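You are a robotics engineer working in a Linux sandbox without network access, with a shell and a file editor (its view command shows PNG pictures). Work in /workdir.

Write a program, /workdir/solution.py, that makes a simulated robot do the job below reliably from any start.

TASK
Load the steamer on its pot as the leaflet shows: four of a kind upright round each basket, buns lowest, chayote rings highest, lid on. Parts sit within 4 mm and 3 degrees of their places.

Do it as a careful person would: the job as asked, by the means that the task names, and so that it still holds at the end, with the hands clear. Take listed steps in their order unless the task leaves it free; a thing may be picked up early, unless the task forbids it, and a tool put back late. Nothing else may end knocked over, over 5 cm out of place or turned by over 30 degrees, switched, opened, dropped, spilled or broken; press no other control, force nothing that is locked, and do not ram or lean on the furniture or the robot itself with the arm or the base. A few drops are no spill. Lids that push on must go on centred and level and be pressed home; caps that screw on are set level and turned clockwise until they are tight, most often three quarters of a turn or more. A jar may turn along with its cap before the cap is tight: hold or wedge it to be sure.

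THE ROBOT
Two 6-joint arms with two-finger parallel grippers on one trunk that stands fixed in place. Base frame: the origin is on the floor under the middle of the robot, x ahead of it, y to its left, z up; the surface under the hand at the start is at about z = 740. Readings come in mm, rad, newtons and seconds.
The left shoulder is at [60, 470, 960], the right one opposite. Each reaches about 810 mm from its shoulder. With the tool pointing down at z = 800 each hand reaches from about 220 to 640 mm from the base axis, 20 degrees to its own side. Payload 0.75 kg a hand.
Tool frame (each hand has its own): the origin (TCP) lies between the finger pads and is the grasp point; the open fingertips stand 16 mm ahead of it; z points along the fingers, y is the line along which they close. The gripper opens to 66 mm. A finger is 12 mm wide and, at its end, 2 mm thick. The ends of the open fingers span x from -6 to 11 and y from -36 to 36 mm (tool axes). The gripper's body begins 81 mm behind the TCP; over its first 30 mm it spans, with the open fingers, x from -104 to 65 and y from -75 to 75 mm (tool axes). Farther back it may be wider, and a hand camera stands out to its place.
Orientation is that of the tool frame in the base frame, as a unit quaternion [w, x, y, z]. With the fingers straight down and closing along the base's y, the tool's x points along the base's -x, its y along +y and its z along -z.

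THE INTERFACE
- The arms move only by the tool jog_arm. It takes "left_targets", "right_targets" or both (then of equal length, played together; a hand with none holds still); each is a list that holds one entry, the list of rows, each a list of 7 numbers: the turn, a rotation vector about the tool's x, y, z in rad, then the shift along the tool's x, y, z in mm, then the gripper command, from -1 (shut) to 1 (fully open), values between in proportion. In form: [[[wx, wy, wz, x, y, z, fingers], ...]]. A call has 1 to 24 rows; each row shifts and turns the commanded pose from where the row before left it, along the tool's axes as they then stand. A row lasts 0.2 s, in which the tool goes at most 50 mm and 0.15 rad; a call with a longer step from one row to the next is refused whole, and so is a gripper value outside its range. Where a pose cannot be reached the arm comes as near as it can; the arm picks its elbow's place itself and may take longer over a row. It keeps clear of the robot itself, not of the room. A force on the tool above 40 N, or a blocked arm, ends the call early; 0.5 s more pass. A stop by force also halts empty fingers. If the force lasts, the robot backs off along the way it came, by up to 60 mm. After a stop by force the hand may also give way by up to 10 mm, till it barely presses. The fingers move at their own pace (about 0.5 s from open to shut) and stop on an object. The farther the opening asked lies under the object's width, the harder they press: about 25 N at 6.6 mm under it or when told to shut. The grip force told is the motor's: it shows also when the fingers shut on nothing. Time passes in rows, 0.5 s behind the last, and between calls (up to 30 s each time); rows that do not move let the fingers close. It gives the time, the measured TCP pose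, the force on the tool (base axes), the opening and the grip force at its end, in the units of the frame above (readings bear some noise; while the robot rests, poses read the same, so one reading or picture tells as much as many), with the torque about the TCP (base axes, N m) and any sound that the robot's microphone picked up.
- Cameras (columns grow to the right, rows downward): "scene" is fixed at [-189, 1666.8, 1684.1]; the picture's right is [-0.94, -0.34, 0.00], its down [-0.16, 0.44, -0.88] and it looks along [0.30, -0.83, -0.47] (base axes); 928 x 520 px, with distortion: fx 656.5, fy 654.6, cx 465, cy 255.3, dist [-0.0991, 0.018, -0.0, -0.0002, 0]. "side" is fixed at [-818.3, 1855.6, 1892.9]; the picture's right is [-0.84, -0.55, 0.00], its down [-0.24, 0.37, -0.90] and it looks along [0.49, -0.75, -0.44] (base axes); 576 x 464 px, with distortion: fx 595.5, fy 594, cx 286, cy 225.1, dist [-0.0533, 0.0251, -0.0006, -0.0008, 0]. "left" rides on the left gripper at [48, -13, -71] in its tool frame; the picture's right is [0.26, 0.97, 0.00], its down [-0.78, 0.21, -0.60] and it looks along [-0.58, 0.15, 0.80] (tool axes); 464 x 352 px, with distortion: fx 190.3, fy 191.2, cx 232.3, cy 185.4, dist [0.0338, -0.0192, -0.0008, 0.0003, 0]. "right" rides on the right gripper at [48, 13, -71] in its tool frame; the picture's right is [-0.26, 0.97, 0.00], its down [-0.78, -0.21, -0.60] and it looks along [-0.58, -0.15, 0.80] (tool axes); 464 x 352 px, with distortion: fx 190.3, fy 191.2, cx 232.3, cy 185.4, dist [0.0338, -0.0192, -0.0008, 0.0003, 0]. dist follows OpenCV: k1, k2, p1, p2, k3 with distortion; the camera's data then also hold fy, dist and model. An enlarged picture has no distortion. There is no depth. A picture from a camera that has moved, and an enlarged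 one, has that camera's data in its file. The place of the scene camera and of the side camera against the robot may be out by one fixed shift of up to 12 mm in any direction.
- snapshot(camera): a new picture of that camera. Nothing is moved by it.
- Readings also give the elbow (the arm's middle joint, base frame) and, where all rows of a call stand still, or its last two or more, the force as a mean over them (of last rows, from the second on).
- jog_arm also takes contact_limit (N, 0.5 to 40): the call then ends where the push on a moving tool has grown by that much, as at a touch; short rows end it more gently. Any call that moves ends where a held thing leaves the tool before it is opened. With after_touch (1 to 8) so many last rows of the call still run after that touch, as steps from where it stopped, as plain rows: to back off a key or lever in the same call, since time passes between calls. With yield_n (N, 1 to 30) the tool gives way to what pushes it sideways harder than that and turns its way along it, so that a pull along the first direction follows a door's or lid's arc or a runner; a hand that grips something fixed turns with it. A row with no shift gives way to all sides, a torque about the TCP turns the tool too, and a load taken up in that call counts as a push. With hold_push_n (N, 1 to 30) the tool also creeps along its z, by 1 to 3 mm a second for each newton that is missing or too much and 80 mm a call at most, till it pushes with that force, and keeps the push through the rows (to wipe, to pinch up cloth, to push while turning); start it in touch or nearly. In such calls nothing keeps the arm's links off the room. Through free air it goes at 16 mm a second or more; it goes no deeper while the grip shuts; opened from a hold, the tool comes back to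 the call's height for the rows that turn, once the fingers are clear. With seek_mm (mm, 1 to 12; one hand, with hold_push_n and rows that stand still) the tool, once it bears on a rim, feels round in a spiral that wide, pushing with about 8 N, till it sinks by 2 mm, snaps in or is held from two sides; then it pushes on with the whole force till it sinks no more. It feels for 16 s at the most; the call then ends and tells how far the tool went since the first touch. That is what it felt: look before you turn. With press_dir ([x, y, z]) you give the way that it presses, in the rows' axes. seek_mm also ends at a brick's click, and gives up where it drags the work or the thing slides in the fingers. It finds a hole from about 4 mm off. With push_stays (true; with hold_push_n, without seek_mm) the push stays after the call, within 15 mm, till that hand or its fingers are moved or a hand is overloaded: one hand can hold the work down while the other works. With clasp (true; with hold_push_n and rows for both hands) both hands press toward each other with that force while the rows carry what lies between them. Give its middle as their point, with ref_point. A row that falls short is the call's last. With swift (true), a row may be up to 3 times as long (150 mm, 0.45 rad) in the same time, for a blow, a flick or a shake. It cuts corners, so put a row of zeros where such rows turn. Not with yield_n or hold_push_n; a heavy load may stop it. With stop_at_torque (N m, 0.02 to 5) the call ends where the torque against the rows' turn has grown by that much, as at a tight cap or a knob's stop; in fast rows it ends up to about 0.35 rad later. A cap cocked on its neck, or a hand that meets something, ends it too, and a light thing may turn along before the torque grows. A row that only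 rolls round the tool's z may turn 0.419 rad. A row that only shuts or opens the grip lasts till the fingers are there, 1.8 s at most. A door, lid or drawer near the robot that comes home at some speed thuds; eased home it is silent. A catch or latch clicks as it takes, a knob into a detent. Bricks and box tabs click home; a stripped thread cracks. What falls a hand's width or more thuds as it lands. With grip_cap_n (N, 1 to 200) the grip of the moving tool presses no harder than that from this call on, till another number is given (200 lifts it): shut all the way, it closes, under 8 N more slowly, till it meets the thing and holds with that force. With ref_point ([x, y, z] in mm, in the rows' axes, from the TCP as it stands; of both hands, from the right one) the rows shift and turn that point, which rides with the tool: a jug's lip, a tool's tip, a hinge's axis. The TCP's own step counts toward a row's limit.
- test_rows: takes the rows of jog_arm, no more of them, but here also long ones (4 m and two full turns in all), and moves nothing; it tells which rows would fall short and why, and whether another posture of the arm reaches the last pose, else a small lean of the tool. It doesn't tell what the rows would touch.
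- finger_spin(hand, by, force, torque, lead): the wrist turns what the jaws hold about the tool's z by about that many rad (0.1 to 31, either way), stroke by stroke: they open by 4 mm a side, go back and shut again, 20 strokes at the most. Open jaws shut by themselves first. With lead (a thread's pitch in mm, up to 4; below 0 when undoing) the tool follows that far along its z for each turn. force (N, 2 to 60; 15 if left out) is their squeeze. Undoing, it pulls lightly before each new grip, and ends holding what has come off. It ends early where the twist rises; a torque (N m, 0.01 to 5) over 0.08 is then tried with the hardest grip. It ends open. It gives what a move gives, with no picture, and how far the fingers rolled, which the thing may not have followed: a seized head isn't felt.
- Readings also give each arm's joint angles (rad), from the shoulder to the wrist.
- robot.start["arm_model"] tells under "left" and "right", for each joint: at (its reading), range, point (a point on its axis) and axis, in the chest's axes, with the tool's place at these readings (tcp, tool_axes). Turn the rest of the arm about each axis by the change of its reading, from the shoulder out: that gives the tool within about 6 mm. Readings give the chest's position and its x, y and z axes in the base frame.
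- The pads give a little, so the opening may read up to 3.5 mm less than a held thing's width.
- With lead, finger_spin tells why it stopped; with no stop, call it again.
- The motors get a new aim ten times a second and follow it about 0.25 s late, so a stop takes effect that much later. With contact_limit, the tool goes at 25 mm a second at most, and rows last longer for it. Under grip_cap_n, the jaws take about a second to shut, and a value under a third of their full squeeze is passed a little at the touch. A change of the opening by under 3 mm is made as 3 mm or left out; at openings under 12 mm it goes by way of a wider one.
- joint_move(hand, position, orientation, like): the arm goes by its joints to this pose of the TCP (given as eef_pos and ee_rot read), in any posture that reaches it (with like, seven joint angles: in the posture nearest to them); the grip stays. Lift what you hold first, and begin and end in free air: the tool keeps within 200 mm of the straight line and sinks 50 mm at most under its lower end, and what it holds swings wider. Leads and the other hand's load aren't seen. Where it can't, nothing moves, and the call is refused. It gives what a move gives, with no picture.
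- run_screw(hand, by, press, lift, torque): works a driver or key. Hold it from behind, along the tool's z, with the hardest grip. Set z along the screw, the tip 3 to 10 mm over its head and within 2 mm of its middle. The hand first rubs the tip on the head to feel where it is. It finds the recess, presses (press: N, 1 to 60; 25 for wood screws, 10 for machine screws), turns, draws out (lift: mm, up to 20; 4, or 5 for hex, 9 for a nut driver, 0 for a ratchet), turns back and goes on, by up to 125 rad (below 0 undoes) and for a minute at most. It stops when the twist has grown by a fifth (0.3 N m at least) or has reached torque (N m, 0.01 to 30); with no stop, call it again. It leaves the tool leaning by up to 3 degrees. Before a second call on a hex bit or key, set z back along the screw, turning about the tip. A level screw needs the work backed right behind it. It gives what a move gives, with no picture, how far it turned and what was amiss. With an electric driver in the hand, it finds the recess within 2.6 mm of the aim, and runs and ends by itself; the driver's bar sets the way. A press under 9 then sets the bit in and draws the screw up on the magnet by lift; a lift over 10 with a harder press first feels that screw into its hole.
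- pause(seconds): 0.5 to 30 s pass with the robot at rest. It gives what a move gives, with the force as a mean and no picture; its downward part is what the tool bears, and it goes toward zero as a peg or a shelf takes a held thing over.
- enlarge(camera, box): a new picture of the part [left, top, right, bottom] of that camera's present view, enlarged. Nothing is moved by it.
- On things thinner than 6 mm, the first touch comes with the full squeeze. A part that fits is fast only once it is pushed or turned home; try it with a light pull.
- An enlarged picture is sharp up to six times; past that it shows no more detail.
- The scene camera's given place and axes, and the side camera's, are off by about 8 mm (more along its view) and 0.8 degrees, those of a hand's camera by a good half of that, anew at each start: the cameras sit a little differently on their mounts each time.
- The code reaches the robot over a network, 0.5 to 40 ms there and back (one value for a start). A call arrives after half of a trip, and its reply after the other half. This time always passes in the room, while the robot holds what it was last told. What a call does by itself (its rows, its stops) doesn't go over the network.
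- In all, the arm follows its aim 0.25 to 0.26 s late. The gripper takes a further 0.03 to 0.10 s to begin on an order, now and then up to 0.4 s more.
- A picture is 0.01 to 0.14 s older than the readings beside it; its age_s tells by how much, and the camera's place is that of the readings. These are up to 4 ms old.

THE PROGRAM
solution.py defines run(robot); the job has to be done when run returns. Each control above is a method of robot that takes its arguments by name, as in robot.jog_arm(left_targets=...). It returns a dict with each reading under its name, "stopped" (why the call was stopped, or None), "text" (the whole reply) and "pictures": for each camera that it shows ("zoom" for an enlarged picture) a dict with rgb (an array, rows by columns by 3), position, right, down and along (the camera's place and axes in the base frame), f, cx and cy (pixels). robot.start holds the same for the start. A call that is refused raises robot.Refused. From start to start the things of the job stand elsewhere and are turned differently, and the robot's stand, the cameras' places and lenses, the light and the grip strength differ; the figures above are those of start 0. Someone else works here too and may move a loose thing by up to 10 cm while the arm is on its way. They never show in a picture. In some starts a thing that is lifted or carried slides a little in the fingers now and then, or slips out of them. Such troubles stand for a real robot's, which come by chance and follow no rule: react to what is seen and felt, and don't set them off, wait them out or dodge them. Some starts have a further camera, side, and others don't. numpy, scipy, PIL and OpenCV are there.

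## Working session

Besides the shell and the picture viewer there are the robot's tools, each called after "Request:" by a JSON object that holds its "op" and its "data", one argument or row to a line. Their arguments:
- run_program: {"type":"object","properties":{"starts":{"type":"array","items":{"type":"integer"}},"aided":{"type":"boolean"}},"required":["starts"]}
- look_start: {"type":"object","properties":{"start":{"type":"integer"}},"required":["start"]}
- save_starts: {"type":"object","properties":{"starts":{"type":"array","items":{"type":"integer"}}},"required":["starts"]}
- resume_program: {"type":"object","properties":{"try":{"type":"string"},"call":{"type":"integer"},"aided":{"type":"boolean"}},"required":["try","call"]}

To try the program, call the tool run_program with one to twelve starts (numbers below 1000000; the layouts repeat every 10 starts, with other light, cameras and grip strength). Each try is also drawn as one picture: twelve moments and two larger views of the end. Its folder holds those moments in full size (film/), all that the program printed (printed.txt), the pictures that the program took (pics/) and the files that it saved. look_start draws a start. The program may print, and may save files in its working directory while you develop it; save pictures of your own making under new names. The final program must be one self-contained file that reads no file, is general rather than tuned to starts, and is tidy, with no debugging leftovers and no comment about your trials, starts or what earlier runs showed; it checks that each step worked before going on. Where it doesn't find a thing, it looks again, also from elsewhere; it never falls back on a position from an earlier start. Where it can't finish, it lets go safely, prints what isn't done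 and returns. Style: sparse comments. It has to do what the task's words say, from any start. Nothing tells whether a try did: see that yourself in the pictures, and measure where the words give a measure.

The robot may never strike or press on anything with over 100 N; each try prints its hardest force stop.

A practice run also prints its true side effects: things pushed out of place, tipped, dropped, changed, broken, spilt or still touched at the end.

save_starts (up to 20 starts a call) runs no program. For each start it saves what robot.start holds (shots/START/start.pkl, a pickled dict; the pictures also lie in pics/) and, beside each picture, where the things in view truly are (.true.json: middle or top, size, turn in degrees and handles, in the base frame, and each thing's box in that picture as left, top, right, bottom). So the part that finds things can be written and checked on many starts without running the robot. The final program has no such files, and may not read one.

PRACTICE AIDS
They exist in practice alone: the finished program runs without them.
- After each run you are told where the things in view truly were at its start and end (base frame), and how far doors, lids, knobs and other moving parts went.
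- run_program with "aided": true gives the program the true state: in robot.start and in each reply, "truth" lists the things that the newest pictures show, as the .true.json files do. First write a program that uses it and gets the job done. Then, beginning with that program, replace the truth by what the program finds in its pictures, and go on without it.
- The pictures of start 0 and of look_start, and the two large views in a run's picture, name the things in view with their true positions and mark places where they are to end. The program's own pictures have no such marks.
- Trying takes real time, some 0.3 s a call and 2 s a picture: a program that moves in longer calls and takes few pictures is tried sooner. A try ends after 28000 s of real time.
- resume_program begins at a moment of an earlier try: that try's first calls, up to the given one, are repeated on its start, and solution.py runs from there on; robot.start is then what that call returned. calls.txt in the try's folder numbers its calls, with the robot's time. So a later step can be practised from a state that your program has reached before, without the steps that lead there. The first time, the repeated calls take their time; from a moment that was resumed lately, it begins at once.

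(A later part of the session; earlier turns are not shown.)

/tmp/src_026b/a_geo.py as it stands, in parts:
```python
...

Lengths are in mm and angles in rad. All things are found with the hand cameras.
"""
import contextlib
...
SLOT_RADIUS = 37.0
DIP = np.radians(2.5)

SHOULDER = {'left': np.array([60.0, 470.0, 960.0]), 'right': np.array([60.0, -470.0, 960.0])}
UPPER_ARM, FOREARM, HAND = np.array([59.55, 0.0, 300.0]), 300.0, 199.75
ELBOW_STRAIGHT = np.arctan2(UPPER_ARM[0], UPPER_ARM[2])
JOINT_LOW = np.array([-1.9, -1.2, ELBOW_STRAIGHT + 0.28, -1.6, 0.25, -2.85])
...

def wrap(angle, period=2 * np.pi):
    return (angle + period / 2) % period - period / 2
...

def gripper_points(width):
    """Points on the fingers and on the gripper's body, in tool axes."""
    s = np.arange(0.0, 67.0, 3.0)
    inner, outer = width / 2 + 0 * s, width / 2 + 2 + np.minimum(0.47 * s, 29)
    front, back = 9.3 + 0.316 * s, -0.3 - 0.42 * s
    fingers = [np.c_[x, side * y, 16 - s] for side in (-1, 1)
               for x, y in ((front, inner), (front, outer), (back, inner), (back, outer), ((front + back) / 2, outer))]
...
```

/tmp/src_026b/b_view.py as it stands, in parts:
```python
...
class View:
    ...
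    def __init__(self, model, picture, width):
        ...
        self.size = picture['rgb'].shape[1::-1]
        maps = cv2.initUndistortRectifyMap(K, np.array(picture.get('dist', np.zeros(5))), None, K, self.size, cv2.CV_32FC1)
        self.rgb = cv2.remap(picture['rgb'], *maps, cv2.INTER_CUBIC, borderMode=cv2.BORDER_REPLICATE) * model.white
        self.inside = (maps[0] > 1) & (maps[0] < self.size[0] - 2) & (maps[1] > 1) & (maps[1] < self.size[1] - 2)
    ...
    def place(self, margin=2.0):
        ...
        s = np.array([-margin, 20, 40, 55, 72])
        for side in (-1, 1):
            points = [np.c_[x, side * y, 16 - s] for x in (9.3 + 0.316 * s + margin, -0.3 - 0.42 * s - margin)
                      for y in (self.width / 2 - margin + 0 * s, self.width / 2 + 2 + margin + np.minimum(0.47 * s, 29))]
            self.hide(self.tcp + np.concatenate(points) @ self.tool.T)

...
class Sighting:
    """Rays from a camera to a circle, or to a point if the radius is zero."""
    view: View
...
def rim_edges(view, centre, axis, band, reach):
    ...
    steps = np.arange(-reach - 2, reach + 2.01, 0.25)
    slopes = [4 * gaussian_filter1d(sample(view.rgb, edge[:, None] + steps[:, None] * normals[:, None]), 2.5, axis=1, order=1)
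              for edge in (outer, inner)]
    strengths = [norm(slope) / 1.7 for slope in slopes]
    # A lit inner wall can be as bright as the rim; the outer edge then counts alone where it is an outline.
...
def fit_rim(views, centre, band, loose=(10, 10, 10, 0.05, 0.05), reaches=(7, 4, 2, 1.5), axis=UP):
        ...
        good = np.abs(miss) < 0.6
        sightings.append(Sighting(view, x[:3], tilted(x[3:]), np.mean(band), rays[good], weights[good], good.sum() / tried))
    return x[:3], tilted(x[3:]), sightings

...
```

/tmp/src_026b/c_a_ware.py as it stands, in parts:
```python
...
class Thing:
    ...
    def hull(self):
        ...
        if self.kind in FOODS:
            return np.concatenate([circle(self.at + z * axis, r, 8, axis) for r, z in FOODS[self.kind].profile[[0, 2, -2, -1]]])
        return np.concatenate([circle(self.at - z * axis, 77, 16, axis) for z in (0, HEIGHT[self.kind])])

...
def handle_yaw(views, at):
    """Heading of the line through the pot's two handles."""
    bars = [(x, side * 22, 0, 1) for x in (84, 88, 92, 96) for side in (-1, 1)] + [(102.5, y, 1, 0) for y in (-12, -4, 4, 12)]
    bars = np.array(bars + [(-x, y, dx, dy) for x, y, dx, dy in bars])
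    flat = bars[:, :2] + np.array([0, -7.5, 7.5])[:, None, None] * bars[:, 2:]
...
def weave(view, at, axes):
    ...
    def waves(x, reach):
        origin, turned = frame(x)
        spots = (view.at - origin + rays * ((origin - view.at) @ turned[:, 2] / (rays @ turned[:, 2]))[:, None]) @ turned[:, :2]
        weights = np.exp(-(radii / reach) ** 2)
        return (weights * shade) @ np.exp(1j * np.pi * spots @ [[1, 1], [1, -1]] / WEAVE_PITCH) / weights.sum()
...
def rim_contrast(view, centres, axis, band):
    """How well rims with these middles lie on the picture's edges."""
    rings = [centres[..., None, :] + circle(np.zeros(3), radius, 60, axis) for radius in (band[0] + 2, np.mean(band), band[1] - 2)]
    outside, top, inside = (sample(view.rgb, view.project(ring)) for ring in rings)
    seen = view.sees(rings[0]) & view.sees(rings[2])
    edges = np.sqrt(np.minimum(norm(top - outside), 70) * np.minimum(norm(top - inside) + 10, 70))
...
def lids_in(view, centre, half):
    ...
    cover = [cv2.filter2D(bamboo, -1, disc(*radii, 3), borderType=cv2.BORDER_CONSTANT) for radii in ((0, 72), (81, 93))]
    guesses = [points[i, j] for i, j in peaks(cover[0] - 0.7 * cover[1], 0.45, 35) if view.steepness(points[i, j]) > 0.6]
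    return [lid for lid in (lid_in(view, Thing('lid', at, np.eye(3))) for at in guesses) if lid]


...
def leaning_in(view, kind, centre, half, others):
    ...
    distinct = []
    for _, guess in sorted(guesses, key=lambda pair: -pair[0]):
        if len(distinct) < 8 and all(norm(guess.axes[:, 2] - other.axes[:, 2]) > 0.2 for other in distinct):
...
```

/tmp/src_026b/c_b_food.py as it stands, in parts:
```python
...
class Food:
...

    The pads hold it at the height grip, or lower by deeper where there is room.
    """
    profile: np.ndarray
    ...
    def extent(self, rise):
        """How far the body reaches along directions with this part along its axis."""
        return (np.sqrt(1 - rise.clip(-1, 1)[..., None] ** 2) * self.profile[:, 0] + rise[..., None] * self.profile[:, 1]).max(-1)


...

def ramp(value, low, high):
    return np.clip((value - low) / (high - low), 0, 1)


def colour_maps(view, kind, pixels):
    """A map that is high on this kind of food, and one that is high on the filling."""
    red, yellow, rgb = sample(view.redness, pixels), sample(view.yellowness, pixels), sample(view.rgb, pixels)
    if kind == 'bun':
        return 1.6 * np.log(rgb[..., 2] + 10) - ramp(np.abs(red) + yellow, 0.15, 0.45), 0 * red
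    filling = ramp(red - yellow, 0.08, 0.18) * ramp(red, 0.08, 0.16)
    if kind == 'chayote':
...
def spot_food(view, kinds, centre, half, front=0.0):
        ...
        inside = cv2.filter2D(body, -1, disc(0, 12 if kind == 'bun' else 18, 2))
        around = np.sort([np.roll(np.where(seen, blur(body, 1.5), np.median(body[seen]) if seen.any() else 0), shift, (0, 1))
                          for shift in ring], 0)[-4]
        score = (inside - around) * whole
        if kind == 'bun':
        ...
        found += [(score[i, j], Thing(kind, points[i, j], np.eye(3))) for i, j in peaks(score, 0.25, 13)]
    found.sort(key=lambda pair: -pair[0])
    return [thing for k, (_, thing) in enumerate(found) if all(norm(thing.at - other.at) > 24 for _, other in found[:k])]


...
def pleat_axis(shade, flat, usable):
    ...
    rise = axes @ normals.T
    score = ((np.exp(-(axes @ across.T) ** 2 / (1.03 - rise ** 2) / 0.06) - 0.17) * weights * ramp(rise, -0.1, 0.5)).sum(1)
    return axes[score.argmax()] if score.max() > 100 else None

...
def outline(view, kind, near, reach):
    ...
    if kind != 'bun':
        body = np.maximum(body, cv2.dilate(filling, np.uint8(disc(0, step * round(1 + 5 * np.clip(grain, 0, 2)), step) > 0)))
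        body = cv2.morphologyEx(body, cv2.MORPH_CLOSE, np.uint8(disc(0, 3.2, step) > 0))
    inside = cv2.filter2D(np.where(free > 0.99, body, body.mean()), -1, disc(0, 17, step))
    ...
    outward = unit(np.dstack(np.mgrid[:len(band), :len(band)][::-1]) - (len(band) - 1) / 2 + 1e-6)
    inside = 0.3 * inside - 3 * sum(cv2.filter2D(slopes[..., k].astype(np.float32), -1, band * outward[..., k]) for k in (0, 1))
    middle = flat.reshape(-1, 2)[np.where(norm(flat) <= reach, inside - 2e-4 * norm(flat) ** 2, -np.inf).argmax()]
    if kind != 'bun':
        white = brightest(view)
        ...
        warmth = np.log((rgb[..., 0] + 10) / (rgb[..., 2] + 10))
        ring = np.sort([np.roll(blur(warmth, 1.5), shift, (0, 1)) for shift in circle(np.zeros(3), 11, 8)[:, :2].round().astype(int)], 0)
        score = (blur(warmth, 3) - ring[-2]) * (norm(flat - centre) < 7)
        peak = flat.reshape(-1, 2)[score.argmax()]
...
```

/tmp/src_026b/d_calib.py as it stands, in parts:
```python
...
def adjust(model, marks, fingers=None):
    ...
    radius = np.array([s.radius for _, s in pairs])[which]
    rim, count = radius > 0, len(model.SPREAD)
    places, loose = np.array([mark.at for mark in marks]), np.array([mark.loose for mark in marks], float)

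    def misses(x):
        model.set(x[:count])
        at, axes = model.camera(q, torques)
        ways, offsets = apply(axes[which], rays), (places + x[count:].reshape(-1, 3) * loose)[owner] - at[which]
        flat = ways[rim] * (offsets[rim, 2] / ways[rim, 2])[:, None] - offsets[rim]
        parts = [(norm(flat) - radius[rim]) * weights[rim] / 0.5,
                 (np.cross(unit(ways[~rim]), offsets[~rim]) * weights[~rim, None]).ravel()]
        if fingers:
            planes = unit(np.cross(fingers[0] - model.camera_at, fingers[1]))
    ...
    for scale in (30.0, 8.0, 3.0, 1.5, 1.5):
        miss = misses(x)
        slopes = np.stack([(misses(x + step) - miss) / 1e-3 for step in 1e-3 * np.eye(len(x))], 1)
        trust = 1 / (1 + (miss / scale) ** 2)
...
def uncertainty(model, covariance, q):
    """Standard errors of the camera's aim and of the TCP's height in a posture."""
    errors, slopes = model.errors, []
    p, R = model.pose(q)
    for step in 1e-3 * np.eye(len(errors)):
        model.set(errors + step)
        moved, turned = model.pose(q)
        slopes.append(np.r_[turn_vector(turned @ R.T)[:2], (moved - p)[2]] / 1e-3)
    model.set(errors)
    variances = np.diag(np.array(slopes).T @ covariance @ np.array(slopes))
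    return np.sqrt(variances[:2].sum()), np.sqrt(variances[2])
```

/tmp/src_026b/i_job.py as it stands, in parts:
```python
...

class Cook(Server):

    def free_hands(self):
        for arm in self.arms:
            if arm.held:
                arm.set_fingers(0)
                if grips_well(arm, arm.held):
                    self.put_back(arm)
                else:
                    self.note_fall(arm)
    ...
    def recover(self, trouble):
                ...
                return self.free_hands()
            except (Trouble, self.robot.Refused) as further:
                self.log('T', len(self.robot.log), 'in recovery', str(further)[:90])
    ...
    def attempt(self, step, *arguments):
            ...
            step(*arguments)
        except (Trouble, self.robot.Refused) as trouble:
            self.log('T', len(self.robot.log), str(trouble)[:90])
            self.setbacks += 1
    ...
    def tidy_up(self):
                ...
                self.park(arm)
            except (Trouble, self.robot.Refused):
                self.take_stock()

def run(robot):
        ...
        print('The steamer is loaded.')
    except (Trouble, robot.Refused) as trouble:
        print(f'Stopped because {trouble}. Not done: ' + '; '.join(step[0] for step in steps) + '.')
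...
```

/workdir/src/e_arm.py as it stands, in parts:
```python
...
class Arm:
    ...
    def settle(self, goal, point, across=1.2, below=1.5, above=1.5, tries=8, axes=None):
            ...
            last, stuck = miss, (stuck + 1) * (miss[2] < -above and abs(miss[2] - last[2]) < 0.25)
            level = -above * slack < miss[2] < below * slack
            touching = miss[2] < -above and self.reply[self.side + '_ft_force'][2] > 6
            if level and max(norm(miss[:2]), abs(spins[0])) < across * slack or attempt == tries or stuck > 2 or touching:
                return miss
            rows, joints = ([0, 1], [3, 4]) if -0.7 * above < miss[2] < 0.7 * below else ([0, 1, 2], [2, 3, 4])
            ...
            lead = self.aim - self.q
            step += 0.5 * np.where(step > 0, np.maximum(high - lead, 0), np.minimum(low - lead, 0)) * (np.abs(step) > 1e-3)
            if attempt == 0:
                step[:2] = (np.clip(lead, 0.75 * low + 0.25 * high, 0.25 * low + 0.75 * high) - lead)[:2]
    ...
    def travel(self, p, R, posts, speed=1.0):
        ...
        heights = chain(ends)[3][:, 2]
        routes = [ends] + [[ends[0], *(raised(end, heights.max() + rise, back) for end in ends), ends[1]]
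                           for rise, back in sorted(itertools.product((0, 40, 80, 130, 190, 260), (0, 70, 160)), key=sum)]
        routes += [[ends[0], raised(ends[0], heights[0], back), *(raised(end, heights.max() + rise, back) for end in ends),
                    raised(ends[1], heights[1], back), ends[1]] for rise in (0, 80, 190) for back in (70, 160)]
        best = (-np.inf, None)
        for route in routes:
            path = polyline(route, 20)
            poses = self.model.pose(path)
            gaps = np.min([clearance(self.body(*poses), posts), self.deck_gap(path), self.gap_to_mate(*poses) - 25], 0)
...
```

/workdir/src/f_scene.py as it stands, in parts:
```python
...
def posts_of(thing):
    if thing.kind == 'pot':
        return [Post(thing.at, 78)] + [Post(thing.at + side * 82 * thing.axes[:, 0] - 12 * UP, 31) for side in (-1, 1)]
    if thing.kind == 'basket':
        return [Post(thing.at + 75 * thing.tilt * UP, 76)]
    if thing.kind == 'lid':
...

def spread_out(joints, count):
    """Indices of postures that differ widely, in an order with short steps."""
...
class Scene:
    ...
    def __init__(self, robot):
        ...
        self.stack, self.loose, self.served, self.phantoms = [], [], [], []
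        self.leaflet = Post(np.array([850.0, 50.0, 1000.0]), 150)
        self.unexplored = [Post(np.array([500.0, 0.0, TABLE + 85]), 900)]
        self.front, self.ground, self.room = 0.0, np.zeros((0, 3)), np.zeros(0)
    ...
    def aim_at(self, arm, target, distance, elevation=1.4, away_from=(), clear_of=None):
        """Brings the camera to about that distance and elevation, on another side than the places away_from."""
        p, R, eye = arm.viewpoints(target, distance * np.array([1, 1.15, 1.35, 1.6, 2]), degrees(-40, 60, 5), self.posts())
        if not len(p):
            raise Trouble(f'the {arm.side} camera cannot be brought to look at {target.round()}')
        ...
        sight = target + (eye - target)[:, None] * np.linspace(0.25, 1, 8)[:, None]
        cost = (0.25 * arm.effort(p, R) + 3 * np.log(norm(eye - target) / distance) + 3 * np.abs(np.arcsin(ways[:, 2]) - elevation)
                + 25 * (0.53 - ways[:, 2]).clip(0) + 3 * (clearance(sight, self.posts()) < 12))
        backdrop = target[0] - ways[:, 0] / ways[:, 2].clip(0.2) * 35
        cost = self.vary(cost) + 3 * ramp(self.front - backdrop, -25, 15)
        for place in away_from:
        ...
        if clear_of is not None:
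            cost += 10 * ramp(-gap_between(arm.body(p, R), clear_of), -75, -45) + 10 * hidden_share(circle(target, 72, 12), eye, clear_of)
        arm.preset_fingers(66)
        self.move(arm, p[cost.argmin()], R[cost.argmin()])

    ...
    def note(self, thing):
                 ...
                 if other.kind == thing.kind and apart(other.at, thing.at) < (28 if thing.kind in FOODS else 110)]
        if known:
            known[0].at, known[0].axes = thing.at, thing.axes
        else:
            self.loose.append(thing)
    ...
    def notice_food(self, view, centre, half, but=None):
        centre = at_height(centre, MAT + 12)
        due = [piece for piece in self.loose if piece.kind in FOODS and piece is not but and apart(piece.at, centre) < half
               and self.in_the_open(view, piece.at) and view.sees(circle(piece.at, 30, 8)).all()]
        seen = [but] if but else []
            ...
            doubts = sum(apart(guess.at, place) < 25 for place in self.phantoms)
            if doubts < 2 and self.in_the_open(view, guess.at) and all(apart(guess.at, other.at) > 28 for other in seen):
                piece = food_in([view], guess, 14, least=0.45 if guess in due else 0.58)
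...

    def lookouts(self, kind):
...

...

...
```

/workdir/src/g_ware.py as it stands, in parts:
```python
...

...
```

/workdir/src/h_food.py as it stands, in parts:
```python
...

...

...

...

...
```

```bash
cd /workdir; cat > /tmp/e1.py <<'E'
exec(open('/workdir/dev/sub.py').read())
sub('a_geo.py',('''All things are found with the hand cameras.
"""''','''All things are found with the hand cameras,
which first calibrate the arms on the pot and the baskets.
"""'''),('''DIP = np.radians(2.5)
''','''DIP = np.radians(2.5)

WORK_AREA = np.array([480.0, 60.0, POT_RIM])  # where the search begins: between the hands, in reach of both
BEHIND_POT = np.array([330.0, 0.0, 0.0])  # room that is kept free for the leaflet
'''))
sub('b_view.py',('''        maps = cv2.initUndistortRectifyMap(K, np.array(picture.get('dist', np.zeros(5))), None, K, self.size, cv2.CV_32FC1)
''','''        distortion = np.array(picture.get('dist', np.zeros(5)))
        maps = cv2.initUndistortRectifyMap(K, distortion, None, K, self.size, cv2.CV_32FC1)
'''),('''        for side in (-1, 1):
            points = [np.c_[x, side * y, 16 - s] for x in (9.3 + 0.316 * s + margin, -0.3 - 0.42 * s - margin)
                      for y in (self.width / 2 - margin + 0 * s, self.width / 2 + 2 + margin + np.minimum(0.47 * s, 29))]
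''','''        inner, outer, front, back = finger_faces(self.width, s)
        for side in (-1, 1):
            points = [np.c_[x, side * y, 16 - s]
                      for x in (front + margin, back - margin) for y in (inner - margin, outer + margin)]
'''),('''    slopes = [4 * gaussian_filter1d(sample(view.rgb, edge[:, None] + steps[:, None] * normals[:, None]), 2.5, axis=1, order=1)
              for edge in (outer, inner)]
''','''    profiles = [sample(view.rgb, edge[:, None] + steps[:, None] * normals[:, None]) for edge in (outer, inner)]
    slopes = [4 * gaussian_filter1d(profile, 2.5, axis=1, order=1) for profile in profiles]
'''),('''        sightings.append(Sighting(view, x[:3], tilted(x[3:]), np.mean(band), rays[good], weights[good], good.sum() / tried))
''','''        share = good.sum() / tried
        sightings.append(Sighting(view, x[:3], tilted(x[3:]), np.mean(band), rays[good], weights[good], share))
'''),('''"""Rays from a camera to a circle, or to a point if the radius is zero."""''','''"""Rays from a camera to a rim; share is the part of the rim in sight that they cover."""'''))
sub('a_geo.py',('''def gripper_points(width):
    """Points on the fingers and on the gripper's body, in tool axes."""
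    s = np.arange(0.0, 67.0, 3.0)
    inner, outer = width / 2 + 0 * s, width / 2 + 2 + np.minimum(0.47 * s, 29)
    front, back = 9.3 + 0.316 * s, -0.3 - 0.42 * s
''','''def finger_faces(width, s):
    """A finger's inner and outer y and its front and back x, at s behind its tip."""
    return np.full_like(s, width / 2), width / 2 + 2 + np.minimum(0.47 * s, 29), 9.3 + 0.316 * s, -0.3 - 0.42 * s


def gripper_points(width):
    """Points on the fingers and on the gripper's body, in tool axes."""
    s = np.arange(0.0, 67.0, 3.0)
    inner, outer, front, back = finger_faces(width, s)
'''))
sub('c_a_ware.py',('''            return np.concatenate([circle(self.at + z * axis, r, 8, axis) for r, z in FOODS[self.kind].profile[[0, 2, -2, -1]]])
''','''            profile = FOODS[self.kind].profile[[0, 2, -2, -1]]
            return np.concatenate([circle(self.at + z * axis, radius, 8, axis) for radius, z in profile])
'''),('''for side in (-1, 1)] + [(102.5, y, 1, 0) for y in (-12, -4, 4, 12)]
''','''for side in (-1, 1)]
    bars += [(102.5, y, 1, 0) for y in (-12, -4, 4, 12)]
'''),('''        spots = (view.at - origin + rays * ((origin - view.at) @ turned[:, 2] / (rays @ turned[:, 2]))[:, None]) @ turned[:, :2]
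''','''        lengths = (origin - view.at) @ turned[:, 2] / (rays @ turned[:, 2])
        spots = (view.at - origin + rays * lengths[:, None]) @ turned[:, :2]
'''),('''    rings = [centres[..., None, :] + circle(np.zeros(3), radius, 60, axis) for radius in (band[0] + 2, np.mean(band), band[1] - 2)]
''','''    rings = [centres[..., None, :] + circle(np.zeros(3), radius, 60, axis)
             for radius in (band[0] + 2, np.mean(band), band[1] - 2)]
'''),('''    guesses = [points[i, j] for i, j in peaks(cover[0] - 0.7 * cover[1], 0.45, 35) if view.steepness(points[i, j]) > 0.6]
    return [lid for lid in (lid_in(view, Thing('lid', at, np.eye(3))) for at in guesses) if lid]
''','''    guesses = [points[i, j] for i, j in peaks(cover[0] - 0.7 * cover[1], 0.45, 35)]
    lids = [lid_in(view, Thing('lid', at, np.eye(3))) for at in guesses if view.steepness(at) > 0.6]
    return [lid for lid in lids if lid]
'''))
sub('c_b_food.py',('''        return (np.sqrt(1 - rise.clip(-1, 1)[..., None] ** 2) * self.profile[:, 0] + rise[..., None] * self.profile[:, 1]).max(-1)
''','''        radii, heights = self.profile.T
        return (np.sqrt(1 - rise.clip(-1, 1)[..., None] ** 2) * radii + rise[..., None] * heights).max(-1)
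'''),('''        around = np.sort([np.roll(np.where(seen, blur(body, 1.5), np.median(body[seen]) if seen.any() else 0), shift, (0, 1))
                          for shift in ring], 0)[-4]
''','''        smooth = np.where(seen, blur(body, 1.5), np.median(body[seen]) if seen.any() else 0)
        around = np.sort([np.roll(smooth, shift, (0, 1)) for shift in ring], 0)[-4]
'''),('''    found.sort(key=lambda pair: -pair[0])
    return [thing for k, (_, thing) in enumerate(found) if all(norm(thing.at - other.at) > 24 for _, other in found[:k])]
''','''    found = best_first(found)
    return [thing for k, thing in enumerate(found) if all(norm(thing.at - other.at) > 24 for other in found[:k])]
'''),('''    score = ((np.exp(-(axes @ across.T) ** 2 / (1.03 - rise ** 2) / 0.06) - 0.17) * weights * ramp(rise, -0.1, 0.5)).sum(1)
''','''    agreement = np.exp(-(axes @ across.T) ** 2 / (1.03 - rise ** 2) / 0.06) - 0.17
    score = (agreement * weights * ramp(rise, -0.1, 0.5)).sum(1)
'''),('''        body = np.maximum(body, cv2.dilate(filling, np.uint8(disc(0, step * round(1 + 5 * np.clip(grain, 0, 2)), step) > 0)))
''','''        seam = step * round(1 + 5 * np.clip(grain, 0, 2))
        body = np.maximum(body, cv2.dilate(filling, np.uint8(disc(0, seam, step) > 0)))
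'''),('''    inside = 0.3 * inside - 3 * sum(cv2.filter2D(slopes[..., k].astype(np.float32), -1, band * outward[..., k]) for k in (0, 1))
    middle = flat.reshape(-1, 2)[np.where(norm(flat) <= reach, inside - 2e-4 * norm(flat) ** 2, -np.inf).argmax()]
''','''    edge = -sum(cv2.filter2D(slopes[..., k].astype(np.float32), -1, band * outward[..., k]) for k in (0, 1))
    score = 0.3 * inside + 3 * edge - 2e-4 * norm(flat) ** 2
    middle = flat.reshape(-1, 2)[np.where(norm(flat) <= reach, score, -np.inf).argmax()]
'''),('''        ring = np.sort([np.roll(blur(warmth, 1.5), shift, (0, 1)) for shift in circle(np.zeros(3), 11, 8)[:, :2].round().astype(int)], 0)
''','''        shifts = circle(np.zeros(3), 11, 8)[:, :2].round().astype(int)
        ring = np.sort([np.roll(blur(warmth, 1.5), shift, (0, 1)) for shift in shifts], 0)
'''),('''def ramp(value, low, high):
    return np.clip((value - low) / (high - low), 0, 1)


''',''),('''    The pads hold it at the height grip, or lower by deeper where there is room.
''','''    The pads hold it at the height grip, or lower by deeper where there is room. Its outline is uneven by rough.
    It falls over from the tilt topples and then rests at the tilt lies; dot is the height of the garnish.
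'''))
sub('a_geo.py',('''def wrap(angle''','''def ramp(value, low, high):
    return np.clip((value - low) / (high - low), 0, 1)


def best_first(rated):
    """The things of (rating, thing) pairs, in order of falling rating."""
    return [thing for _, thing in sorted(rated, key=lambda pair: -pair[0])]


def wrap(angle'''))
sub('c_a_ware.py',("for _, guess in sorted(guesses, key=lambda pair: -pair[0]):","for guess in best_first(guesses):"))
sub('d_calib.py',('''    rim, count = radius > 0, len(model.SPREAD)
''','''    count = len(model.SPREAD)
'''),('''        flat = ways[rim] * (offsets[rim, 2] / ways[rim, 2])[:, None] - offsets[rim]
        parts = [(norm(flat) - radius[rim]) * weights[rim] / 0.5,
                 (np.cross(unit(ways[~rim]), offsets[~rim]) * weights[~rim, None]).ravel()]
''','''        parts = [(norm(ways * (offsets[:, 2] / ways[:, 2])[:, None] - offsets) - radius) * weights / 0.5]
'''),('''    miss = misses(x)
    for mark''','''    model.set(x[:count])
    for mark'''),('''    """Standard errors of the camera's aim and of the TCP's height in a posture."""
    errors, slopes = model.errors, []
    p, R = model.pose(q)
    for step in 1e-3 * np.eye(len(errors)):
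        model.set(errors + step)
        moved, turned = model.pose(q)
        slopes.append(np.r_[turn_vector(turned @ R.T)[:2], (moved - p)[2]] / 1e-3)
    model.set(errors)
    variances = np.diag(np.array(slopes).T @ covariance @ np.array(slopes))
    return np.sqrt(variances[:2].sum()), np.sqrt(variances[2])
''','''    """Standard error of the camera's aim in a posture."""
    errors, R, slopes = model.errors, model.pose(q)[1], []
    for step in 1e-3 * np.eye(len(errors)):
        model.set(errors + step)
        slopes.append(turn_vector(model.pose(q)[1] @ R.T)[:2] / 1e-3)
    model.set(errors)
    return np.sqrt(np.trace(np.transpose(slopes) @ covariance @ slopes))
'''))
sub('e_arm.py',('''            level = -above * slack < miss[2] < below * slack
''','''            there = -above * slack < miss[2] < below * slack and max(norm(miss[:2]), abs(spins[0])) < across * slack
'''),('''            if level and max(norm(miss[:2]), abs(spins[0])) < across * slack or attempt == tries or stuck > 2 or touching:
''','''            if there or touching or stuck > 2 or attempt == tries:
'''),('''            step += 0.5 * np.where(step > 0, np.maximum(high - lead, 0), np.minimum(low - lead, 0)) * (np.abs(step) > 1e-3)
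''','''            play = np.where(step > 0, np.maximum(high - lead, 0), np.minimum(low - lead, 0))
            step += 0.5 * play * (np.abs(step) > 1e-3)
'''),('''        routes = [ends] + [[ends[0], *(raised(end, heights.max() + rise, back) for end in ends), ends[1]]
                           for rise, back in sorted(itertools.product((0, 40, 80, 130, 190, 260), (0, 70, 160)), key=sum)]
        routes += [[ends[0], raised(ends[0], heights[0], back), *(raised(end, heights.max() + rise, back) for end in ends),
                    raised(ends[1], heights[1], back), ends[1]] for rise in (0, 80, 190) for back in (70, 160)]
''','''        routes = [ends]
        for rise, back in sorted(itertools.product((0, 40, 80, 130, 190, 260), (0, 70, 160)), key=sum):
            routes.append([ends[0], *(raised(end, heights.max() + rise, back) for end in ends), ends[1]])
        for rise, back in itertools.product((0, 80, 190), (70, 160)):
            drawn = [raised(end, height, back) for end, height in zip(ends, heights)]
            high = [raised(end, heights.max() + rise, back) for end in ends]
            routes.append([ends[0], drawn[0], *high, drawn[1], ends[1]])
'''))
sub('f_scene.py',('''        p, R, eye = arm.viewpoints(target, distance * np.array([1, 1.15, 1.35, 1.6, 2]), degrees(-40, 60, 5), self.posts())
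''','''        distances = distance * np.array([1, 1.15, 1.35, 1.6, 2])
        p, R, eye = arm.viewpoints(target, distances, degrees(-40, 60, 5), self.posts())
'''),('''        cost = (0.25 * arm.effort(p, R) + 3 * np.log(norm(eye - target) / distance) + 3 * np.abs(np.arcsin(ways[:, 2]) - elevation)
                + 25 * (0.53 - ways[:, 2]).clip(0) + 3 * (clearance(sight, self.posts()) < 12))
''','''        cost = (0.25 * arm.effort(p, R) + 3 * np.log(norm(eye - target) / distance)
                + 3 * np.abs(np.arcsin(ways[:, 2]) - elevation) + 25 * (0.53 - ways[:, 2]).clip(0)
                + 3 * (clearance(sight, self.posts()) < 12))
'''),('''            cost += 10 * ramp(-gap_between(arm.body(p, R), clear_of), -75, -45) + 10 * hidden_share(circle(target, 72, 12), eye, clear_of)
''','''            cost += 10 * ramp(-gap_between(arm.body(p, R), clear_of), -75, -45)
            cost += 10 * hidden_share(circle(target, 72, 12), eye, clear_of)
'''),('''        centre = at_height(centre, MAT + 12)
        due = [piece for piece in self.loose if piece.kind in FOODS and piece is not but and apart(piece.at, centre) < half
''','''        """Enters the food that a view shows round a place, and strikes out what it should show but does not."""
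        centre = at_height(centre, MAT + 12)
        due = [piece for piece in self.pieces() if piece is not but and apart(piece.at, centre) < half
'''),('''            if doubts < 2 and self.in_the_open(view, guess.at) and all(apart(guess.at, other.at) > 28 for other in seen):
''','''            if doubts < 2 and self.in_the_open(view, guess.at) and stands_apart(guess, seen):
'''),('''                if piece and all(apart(piece.at, other.at) > (28 if other.kind in FOODS else 85) for other in seen + self.ware()):
''','''                if piece and stands_apart(piece, seen + self.ware()):
'''),('''def spread_out(''','''def stands_apart(piece, others):
    return all(apart(piece.at, other.at) > (28 if other.kind in FOODS else 85) for other in others)


def spread_out('''),('''    def lookouts(''','''    def pieces(self):
        return [thing for thing in self.loose if thing.kind in FOODS]

    def lookouts('''),('''            if known:
                return min(known, key=lambda thing: apart(thing.at, self.stack[0].at - [200, 0, 0]) - 999 * (kind not in FOODS and thing.tilt > 0.1))
''','''            leaning = [thing for thing in known if kind not in FOODS and thing.tilt > 0.1]
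            if known:
                return min(leaning or known, key=lambda thing: apart(thing.at, self.stack[0].at - [200, 0, 0]))
'''),('''                    seen = Thing(top.kind, min((rim.centre for rim in rims), key=lambda at: apart(at, top.at)), top.axes)
''','''                    seen = Thing(top.kind, min(rims, key=lambda rim: apart(rim.centre, top.at)).centre, top.axes)
'''),('''            further = [other for other in self.tour(arm, seen.at, (185, 230, 290), 8) if other.steepness(seen.at) > 0.65]
            seen.axes = about(2, handle_yaw([view] + further, seen.at))
''','''            further = self.tour(arm, seen.at, (185, 230, 290), 8)
            steep = [view] + [other for other in further if other.steepness(seen.at) > 0.65]
            seen.axes = about(2, handle_yaw(steep, seen.at))
'''),('''        marks = sorted((mark for mark in marks if len(mark.sightings) > 1), key=lambda mark: views.index(mark.sightings[-1].view))
''','''        marks = [mark for mark in marks if len(mark.sightings) > 1]
'''),('''            raise Trouble('the pot was not seen well enough')
        return marks
''','''            raise Trouble('the pot was not seen well enough')
        return sorted(marks, key=lambda mark: views.index(mark.sightings[-1].view))
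'''),('''        shared = [Mark('basket', mark.at, (0.5, 0.5, 0.5)) for mark in marks if mark.kind == 'basket' and len(mark.sightings) > 2]
''','''        shared = [Mark('basket', mark.at, (0.5, 0.5, 0.5))
                  for mark in marks if mark.kind == 'basket' and len(mark.sightings) > 2]
'''),("uncertainty(arm.model, covariance, view.q)[0]","uncertainty(arm.model, covariance, view.q)"),
("np.array([480.0, 60.0, POT_RIM]))","WORK_AREA)"),("Post(np.array([850.0, 50.0, 1000.0]), 150)","Post(at_height(WORK_AREA + BEHIND_POT, 1000), 150)"),
("marks[-1].at + [330, 0, 0]","marks[-1].at + BEHIND_POT"),("x, y = self.leaflet.top[0] - 330, self.leaflet.top[1]","x, y, _ = self.leaflet.top - BEHIND_POT"),
("self.leaflet.top + [-330, 330, 0]","self.leaflet.top - BEHIND_POT + [0, 330, 0]"),
("Post(np.array([500.0, 0.0, TABLE + 85]), 900)","Post(at_height(WORK_AREA, TABLE + 85), 900)"),("Post(np.array([500.0, 0.0, MAT]), 900)","Post(at_height(WORK_AREA, MAT), 900)"),
("for thing in self.loose if thing.kind in FOODS]\n        if pieces","for thing in self.pieces()]\n        if pieces"))
sub('g_ware.py',('''        room = np.min([clearance(carried(p, R, fingers), near, ground - 2), clearance(carried(p, R, housing), near + own, MAT) - 5,
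''','''        room = np.min([clearance(carried(p, R, fingers), near, ground - 2),
                       clearance(carried(p, R, housing), near + own, MAT) - 5,
'''),('''        rating[good] = np.interp(room, [-20, 0.5, 5, 20], [-80, 0.5, 5.25, 6]) - strain - 1.2 * np.arccos(-R[:, 2, 2].clip(-1, 1))
''','''        lean = np.arccos(-R[:, 2, 2].clip(-1, 1))
        rating[good] = np.interp(room, [-20, 0.5, 5, 20], [-80, 0.5, 5.25, 6]) - strain - 1.2 * lean
'''),('''        setting = np.array([ease(arm, *grips.hand(place, axes), opening, posts, [Post(place, 76)], 35) for axes in options])
''','''        setting = np.array([ease(arm, *grips.hand(place, axes), opening, posts, [Post(place, 76)], 35)
                            for axes in options])
'''),('''        if abs(off[2]) > 2.5 or thing.tilt > 0.03 or abs(spin) > 0.03 or apart(thing.at, self.stack[0].at) > 2.8 + 0.15 * self.setbacks:
''','''        centred = apart(thing.at, self.stack[0].at) < 2.8 + 0.15 * self.setbacks
        if not centred or abs(off[2]) > 2.5 or thing.tilt > 0.03 or abs(spin) > 0.03:
'''),('''        ratings = [joint_rating(*(ease(arm, *grips.hand(at, pot.axes), 30, posts, [Post(at, 78)], 45) for at in (pot.at, goal)))
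                   - 9 * (np.abs(unit(grips.p)[:, 0]) > 0.5) for arm in self.arms]
''','''        by_handle = np.abs(unit(grips.p)[:, 0]) > 0.5
        ratings = [joint_rating(*(ease(arm, *grips.hand(at, pot.axes), 30, posts, [Post(at, 78)], 45)
                                  for at in (pot.at, goal))) - 9 * by_handle for arm in self.arms]
'''),("[piece for piece in self.loose if piece.kind in FOODS]","self.pieces()"),('''        before = self.stack[-1].at
''',''),('''        self.log('rim2', self.stack[-1].at - before)
''',''),('''                miss = steer(height, across, 2.5, 1.0, 4)
                self.log('step', miss, arm.reply['left_ft_force'])
''','''                steer(height, across, 2.5, 1.0, 4)
'''))
sub('h_food.py',('''        return [Post(top, *BASKET_BAND, top[2] - BASKET_DEPTH)] + [posts_of(piece)[0] for piece in pieces if piece is not but]
''','''        wall = Post(top, *BASKET_BAND, top[2] - BASKET_DEPTH)
        return [wall] + [posts_of(piece)[0] for piece in pieces if piece is not but]
'''),('''        rating = ease(arm, p, np.broadcast_to(HAND_AXES, p.shape + (3,)), opening_for(piece), posts, [], 50, piece.at[2] - FOODS[piece.kind].foot)
''','''        ground = piece.at[2] - FOODS[piece.kind].foot
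        rating = ease(arm, p, np.broadcast_to(HAND_AXES, p.shape + (3,)), opening_for(piece), posts, [], 50, ground)
'''),('''        return np.array([[self.ways_to_set(arm, piece, self.basket_posts(pieces, piece)).rating.max() for piece in pieces]
                         for arm in self.arms])
''','''        return np.array([[self.ways_to_set(arm, piece, self.basket_posts(pieces, piece)).rating.max()
                          for piece in pieces] for arm in self.arms])
'''),('"""Free places, beginning with those to which a piece is easily brought, and from there to the slot of that index."""','"""Free places, first those to which a piece is easily brought, and from there to the slot of that index."""'),
('''        onward = fetch if index is None else np.array([self.ways_to_slot(arm, piece, index).rating for arm in self.arms])
''','''        onward = fetch
        if index is not None:
            onward = np.array([self.ways_to_slot(arm, piece, index).rating for arm in self.arms])
'''),("yield from (spot for _, spot in sorted(worse, key=lambda pair: -pair[0]))","yield from best_first(worse)"),
('''                rating = joint_rating(taking.rating[:, None], setting.rating) - 12 * slant - 25 * ramp(slant, topples - 0.3, topples + 0.05)
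''','''                rating = joint_rating(taking.rating[:, None], setting.rating)
                rating -= 12 * slant + 25 * ramp(slant, topples - 0.3, topples + 0.05)
'''),('''            rating, goal = max(((self.best_turn(goal, UP, upright).rating, goal) for goal in lying), key=lambda pair: pair[0])
''','''            ratings = [self.best_turn(goal, UP, upright).rating for goal in lying]
            goal = lying[np.argmax(ratings)]
'''),("min(rating, detour.rating + 15)","min(max(ratings), detour.rating + 15)"),
('"""Looks into the top basket and notes what lies there; a piece that has fallen or gone calls for a second look."""','"""Notes what lies in the top basket; a piece that has fallen or gone calls for a second look."""'),
('''        free = [i for i in range(4) if all(apart(other.at, slots[i]) > 33 for other in self.served if other is not piece)]
''','''        others = [other for other in self.served if other is not piece]
        free = [i for i in range(4) if all(apart(other.at, slots[i]) > 33 for other in others)]
'''),('''                taking, setting = self.ways_to_take(arm, piece, depth).best_by_lean(), self.ways_to_slot(arm, piece, index, depth)
''','''                taking = self.ways_to_take(arm, piece, depth).best_by_lean()
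                setting = self.ways_to_slot(arm, piece, index, depth)
'''),('''        before = self.stack[-1].at
''',''),('''        self.log('rim', self.stack[-1].at - before)
''',''),('''        rating, arm, taking, setting, depth = max(plans''','''        _, arm, taking, setting, depth = max(plans'''),("[rating, piece in self.served","[piece in self.served"))
sub('i_job.py',('''            self.loose.append(Thing(thing.kind, at_height(thing.at, self.place_for(thing.kind)[2]), about(2, thing.yaw)))
''','''            level = self.place_for(thing.kind)[2]
            self.loose.append(Thing(thing.kind, at_height(thing.at, level), about(2, thing.yaw)))
'''),('''        pieces = [thing for thing in self.loose if thing.kind in FOODS]
''','''        pieces = self.pieces()
'''))
E
python3 /tmp/e1.py; cat dev/sub.py;  grep -n "" src/?_*.py | grep -v "self.log(" | awk -F: '{l=$0; sub(/^[^:]*:[^:]*:/,"",l); if (length(l)>120) print}' | cut -c5-
```

```text
def sub(p,*pairs):
    p='/workdir/src/'+p;s=open(p).read()
    for a,b in pairs:
        assert s.count(a)==1,(p,a,s.count(a));s=s.replace(a,b)
    open(p,'w').write(s)
```

```bash
cd /workdir; cat > /tmp/e1.py <<'E'
exec(open('/workdir/dev/sub.py').read())
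sub('i_job.py',('''class Cook(Server):

''','''class Cook(Server):
    """Goes through the leaflet's steps, and tries again where one fails."""

    @property
    def faults(self):
        """What can end a step; a fit to a useless picture ends in one of the last three."""
        return Trouble, self.robot.Refused, ValueError, IndexError, cv2.error

'''),("except (Trouble, self.robot.Refused) as further:","except self.faults as further:"),("except (Trouble, self.robot.Refused) as trouble:","except self.faults as trouble:"),
("            except (Trouble, self.robot.Refused):\n","            except self.faults:\n"),("except (Trouble, robot.Refused) as trouble:","except cook.faults as trouble:"),
("self.log('T', len(self.robot.log), str(trouble)[:90])","self.log('T', len(self.robot.log), (str(trouble) if isinstance(trouble, Trouble) else repr(trouble))[:90])"))
E
python3 /tmp/e1.py
cat > dev/final.py <<'E'
import glob,ast,re,builtins
s=''.join(open(f).read() for f in sorted(glob.glob('/workdir/src/?_*.py')))
s=''.join(l for l in s.splitlines(True) if not l.strip().startswith('self.log('))
open('/workdir/solution.py','w').write(s)
t=ast.parse(s)
words=re.findall(r'[A-Za-z_]\w*',s)
from collections import Counter
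c=Counter(words)
print('used once:',[n.name for n in ast.walk(t) if isinstance(n,(ast.FunctionDef,ast.ClassDef)) and c[n.name]==1],
      [w for w in c if w.isupper() and c[w]==1 and len(w)>2],[a for a in set(re.findall(r'self\.(\w+)',s)) if c[a]==1])
for f in ast.walk(t):
    if isinstance(f,ast.FunctionDef):
        st={n.id for n in ast.walk(f) if isinstance(n,ast.Name) and isinstance(n.ctx,ast.Store)}|{a.arg for a in f.args.args}
        ld={n.id for n in ast.walk(f) if isinstance(n,ast.Name) and isinstance(n.ctx,ast.Load)}
        if st-ld-{'_','self'}: print('unused in',f.name,st-ld-{'_','self'})
allst={n.id for n in ast.walk(t) if isinstance(n,ast.Name) and isinstance(n.ctx,ast.Store)}|{n.name for n in ast.walk(t) if isinstance(n,(ast.FunctionDef,ast.ClassDef))}|{n.arg for n in ast.walk(t) if isinstance(n,ast.arg)}|{(a.asname or a.name) for n in ast.walk(t) if isinstance(n,(ast.Import,ast.ImportFrom)) for a in n.names}|{n.name for n in ast.walk(t) if isinstance(n,ast.ExceptHandler)}
print('undefined:',{n.id for n in ast.walk(t) if isinstance(n,ast.Name)}-allst-set(dir(builtins)))
print(s.count('\n'),'lines; longest',max(map(len,s.splitlines())))
E
python3 dev/final.py
cat > /tmp/rp.py <<'E'
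import sys
exec(open('/workdir/dev/load.py').read())
G={};exec(compile(open('/workdir/solution.py').read(),'solution.py','exec'),G)
class R2(Replay):
    worst=0
    def __getattr__(s,name):
        f=Replay.__getattr__(s,name)
        def call(**k):
            if s.n<len(s.d['log']) and s.d['log'][s.n][0]==name:
                k0=s.d['log'][s.n][1]
                for a in k:
                    if isinstance(k[a],list):
                        if a not in k0 or np.shape(k[a])!=np.shape(k0[a]): raise Replay.End(f'{s.n} shape {a}')
                        e=np.abs(np.array(k[a])-k0[a]).max();s.worst=max(s.worst,e)
                        if e>1.01: raise Replay.End(f'{s.n} differs {a} {e}')
            r=f(**k);r.setdefault('text','');return r
        return call
for run in sys.argv[1:]:
    r=R2(run)
    try: G['run'](r)
    except Replay.End as e: print('END',e)
    print(run,r.n,len(r.d['log']),r.worst)
E
(timeout 560 python3 /tmp/rp.py 026_start162 > /tmp/a.txt 2>&1 &  timeout 560 python3 /tmp/rp.py 026_start165 > /tmp/b.txt 2>&1; wait); cat /tmp/a.txt /tmp/b.txt
```

```text
used once: ['run'] ['INTER_LINEAR', 'CV_32FC1', 'INTER_CUBIC', 'BORDER_REPLICATE'] []
undefined: set()
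2452 lines; longest 120
A lid has slipped out of the left hand.
The steamer is loaded.
026_start162 736 736 0
END 175 differs left_targets 2.4885593430133897
026_start165 175 829 2.4885593430133897
```

```bash
cd /workdir; python3 dev/show.py 026_start165 160 185 | cut -c1-200; sed -n 172,180p runs/026_start165/calls.txt | cut -c1-150; cat /tmp/src_026b/?_*.py | grep -v "^ *self.log(" > /tmp/old.py; sed 's#/workdir/solution.py#/tmp/old.py#' /tmp/rp.py > /tmp/rp_old.py; timeout 150 python3 /tmp/rp_old.py 026_start165
```

```text
162 hand bun[324.6   0.3 803.2] y159.5 t2.9 bun[323.8   0.4 802.8] y0.0 t2.9 [-0.81  0.19  0.42]
172 examine left bun[324.9   0.1 754.8] y0.0 t0.0 bun[326.5   0.3 753.3] y0.0 t0.0
173 direct left bun[326.5   0.3 753.3] y0.0 t0.0 3 [7.37, False, 0.35, 2.50]
175 hover left bun[326.5   0.3 753.3] y0.0 t0.0 None
175 T 175 a bun is not where it was
177 examine left bun[326.5   0.3 753.3] y0.0 t0.0 None
180 examine left bun[326.5   0.3 753.3] y0.0 t0.0 None
181 T 181 a bun has been moved
183 examine left bun[367.   78.7 758.8] y0.0 t0.0 bun[369.3  78.1 753.4] y0.0 t0.0
184 aside left bun[369.3  78.1 753.4] y0.0 t0.0 [325.44  -0.43 740.  ] 7.05 [-20. -20.   0.]
172 328.5 s enlarge
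173 328.6 s snapshot
174 332.9 s jog_arm
175 332.9 s enlarge
176 334.8 s jog_arm
177 334.8 s enlarge
178 334.8 s snapshot
179 339.3 s jog_arm
180 339.3 s enlarge
END 7 differs left_targets 4.611039108415487
026_start165 7 829 4.611039108415487
```

```bash
cd /workdir; awk '/^import pickle as _pk/{exit} {print}' runs/026_start165/solution.py | grep -v "^ *self.log(" > /tmp/old.py; timeout 200 python3 /tmp/rp_old.py 026_start165; cat > /tmp/q.py <<'E'
exec(open('/tmp/rp.py').read().split("for run in sys")[0])
r=R2('026_start165')
import traceback
try: G['run'](r)
except Replay.End as e: traceback.print_exc(limit=-9)
E
python3 /tmp/q.py 2>&1 | grep -A1 "solution.py"
```

```text
END 175 shape left_targets
026_start165 175 829 1
  File "solution.py", line 2410, in serve_next
    self.examine_food(piece)
--
  File "solution.py", line 2136, in examine_food
    self.aim_at(arm, piece.at, 160, 0.9, eyes)
--
  File "solution.py", line 1455, in aim_at
    self.move(arm, p[cost.argmin()], R[cost.argmin()])
--
  File "solution.py", line 1434, in move
    arm.travel(p, R, self.posts(), speed)
--
  File "solution.py", line 1313, in travel
    self.glide(best[1], speed)
--
  File "solution.py", line 1217, in glide
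    self.follow(np.stack([np.interp(times, clock, joint) for joint in q.T], -1))
--
  File "solution.py", line 1204, in follow
    self.jog(aims + aims[-1:])
--
  File "solution.py", line 1189, in jog
    self.note(self.robot.jog_arm(**{self.side + '_targets': [rows[i:i + 24]]}, **options))
```

```bash
cd /workdir; python3 dev/final.py; grep -n "log\b\|spy\|truth\|open(" solution.py | grep -v "np.log"; sed -n 1,42p solution.py; grep -n "#" solution.py | grep -v -- "-----"; cp solution.py /tmp/final_v1.py
```

```text
used once: ['run'] ['INTER_LINEAR', 'CV_32FC1', 'INTER_CUBIC', 'BORDER_REPLICATE'] []
undefined: set()
2452 lines; longest 120
1474:    def in_the_open(self, view, point):
1484:               and self.in_the_open(view, piece.at) and view.sees(circle(piece.at, 30, 8)).all()]
1488:            if doubts < 2 and self.in_the_open(view, guess.at) and stands_apart(guess, seen):
"""Load a dim sum steamer: three baskets on the pot, four pieces of food in each, lid on top.

Lengths are in mm and angles in rad. All things are found with the hand cameras,
which first calibrate the arms on the pot and the baskets.
"""
import contextlib
import itertools
from dataclasses import dataclass, field

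import cv2
import numpy as np
from scipy.ndimage import gaussian_filter1d
from scipy.optimize import least_squares, minimize
from scipy.signal import fftconvolve
from scipy.spatial.transform import Rotation

TABLE, MAT = 740.0, 750.0
POT_RIM = 810.0
POT_BAND, BASKET_BAND = (77.0, 69.0), (74.7, 69.7)
HEIGHT = {'pot': POT_RIM - TABLE, 'basket': 56.0, 'lid': 30.0}
PITCH = {'basket': 48.0, 'lid': 22.0}
BASKET_DEPTH, KNOB_HEIGHT = 44.0, 18.0
SLAT_PITCH, SLAT_CONTRAST, WEAVE_PITCH = 15.0, 0.04, 9.87
SLOT_RADIUS = 37.0
DIP = np.radians(2.5)

WORK_AREA = np.array([480.0, 60.0, POT_RIM])  # where the search begins: between the hands, in reach of both
BEHIND_POT = np.array([330.0, 0.0, 0.0])  # room that is kept free for the leaflet

SHOULDER = {'left': np.array([60.0, 470.0, 960.0]), 'right': np.array([60.0, -470.0, 960.0])}
UPPER_ARM, FOREARM, HAND = np.array([59.55, 0.0, 300.0]), 300.0, 199.75
ELBOW_STRAIGHT = np.arctan2(UPPER_ARM[0], UPPER_ARM[2])
JOINT_LOW = np.array([-1.9, -1.2, ELBOW_STRAIGHT + 0.28, -1.6, 0.25, -2.85])
JOINT_HIGH = np.array([1.9, 1.13, 2.7, 1.6, 2.08, 2.85])
FINGERTIP, PAD = np.array([3.5, 0.0, 16.0]), np.array([3.5, 0.0, 11.0])
FINGER_OUTLINE = np.array([[11.8, 7.7, 0.5], [8.4, 0.7, 16.8], [-1.5, 0.3, 15.7], [-6.4, 1.5, 0.5]])
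LINE_OF_SIGHT = np.array([-0.26, 0.0, 0.966])
UP = np.array([0.0, 0.0, 1.0])


class Trouble(Exception):
    """A step could not be done."""
27:WORK_AREA = np.array([480.0, 60.0, POT_RIM])  # where the search begins: between the hands, in reach of both
28:BEHIND_POT = np.array([330.0, 0.0, 0.0])  # room that is kept free for the leaflet
193:    # base shift, base tilt, joint offsets, give of joints 1 to 4 per N m, camera shift, camera turn
374:    # A lit inner wall can be as bright as the rim; the outer edge then counts alone where it is an outline.
```

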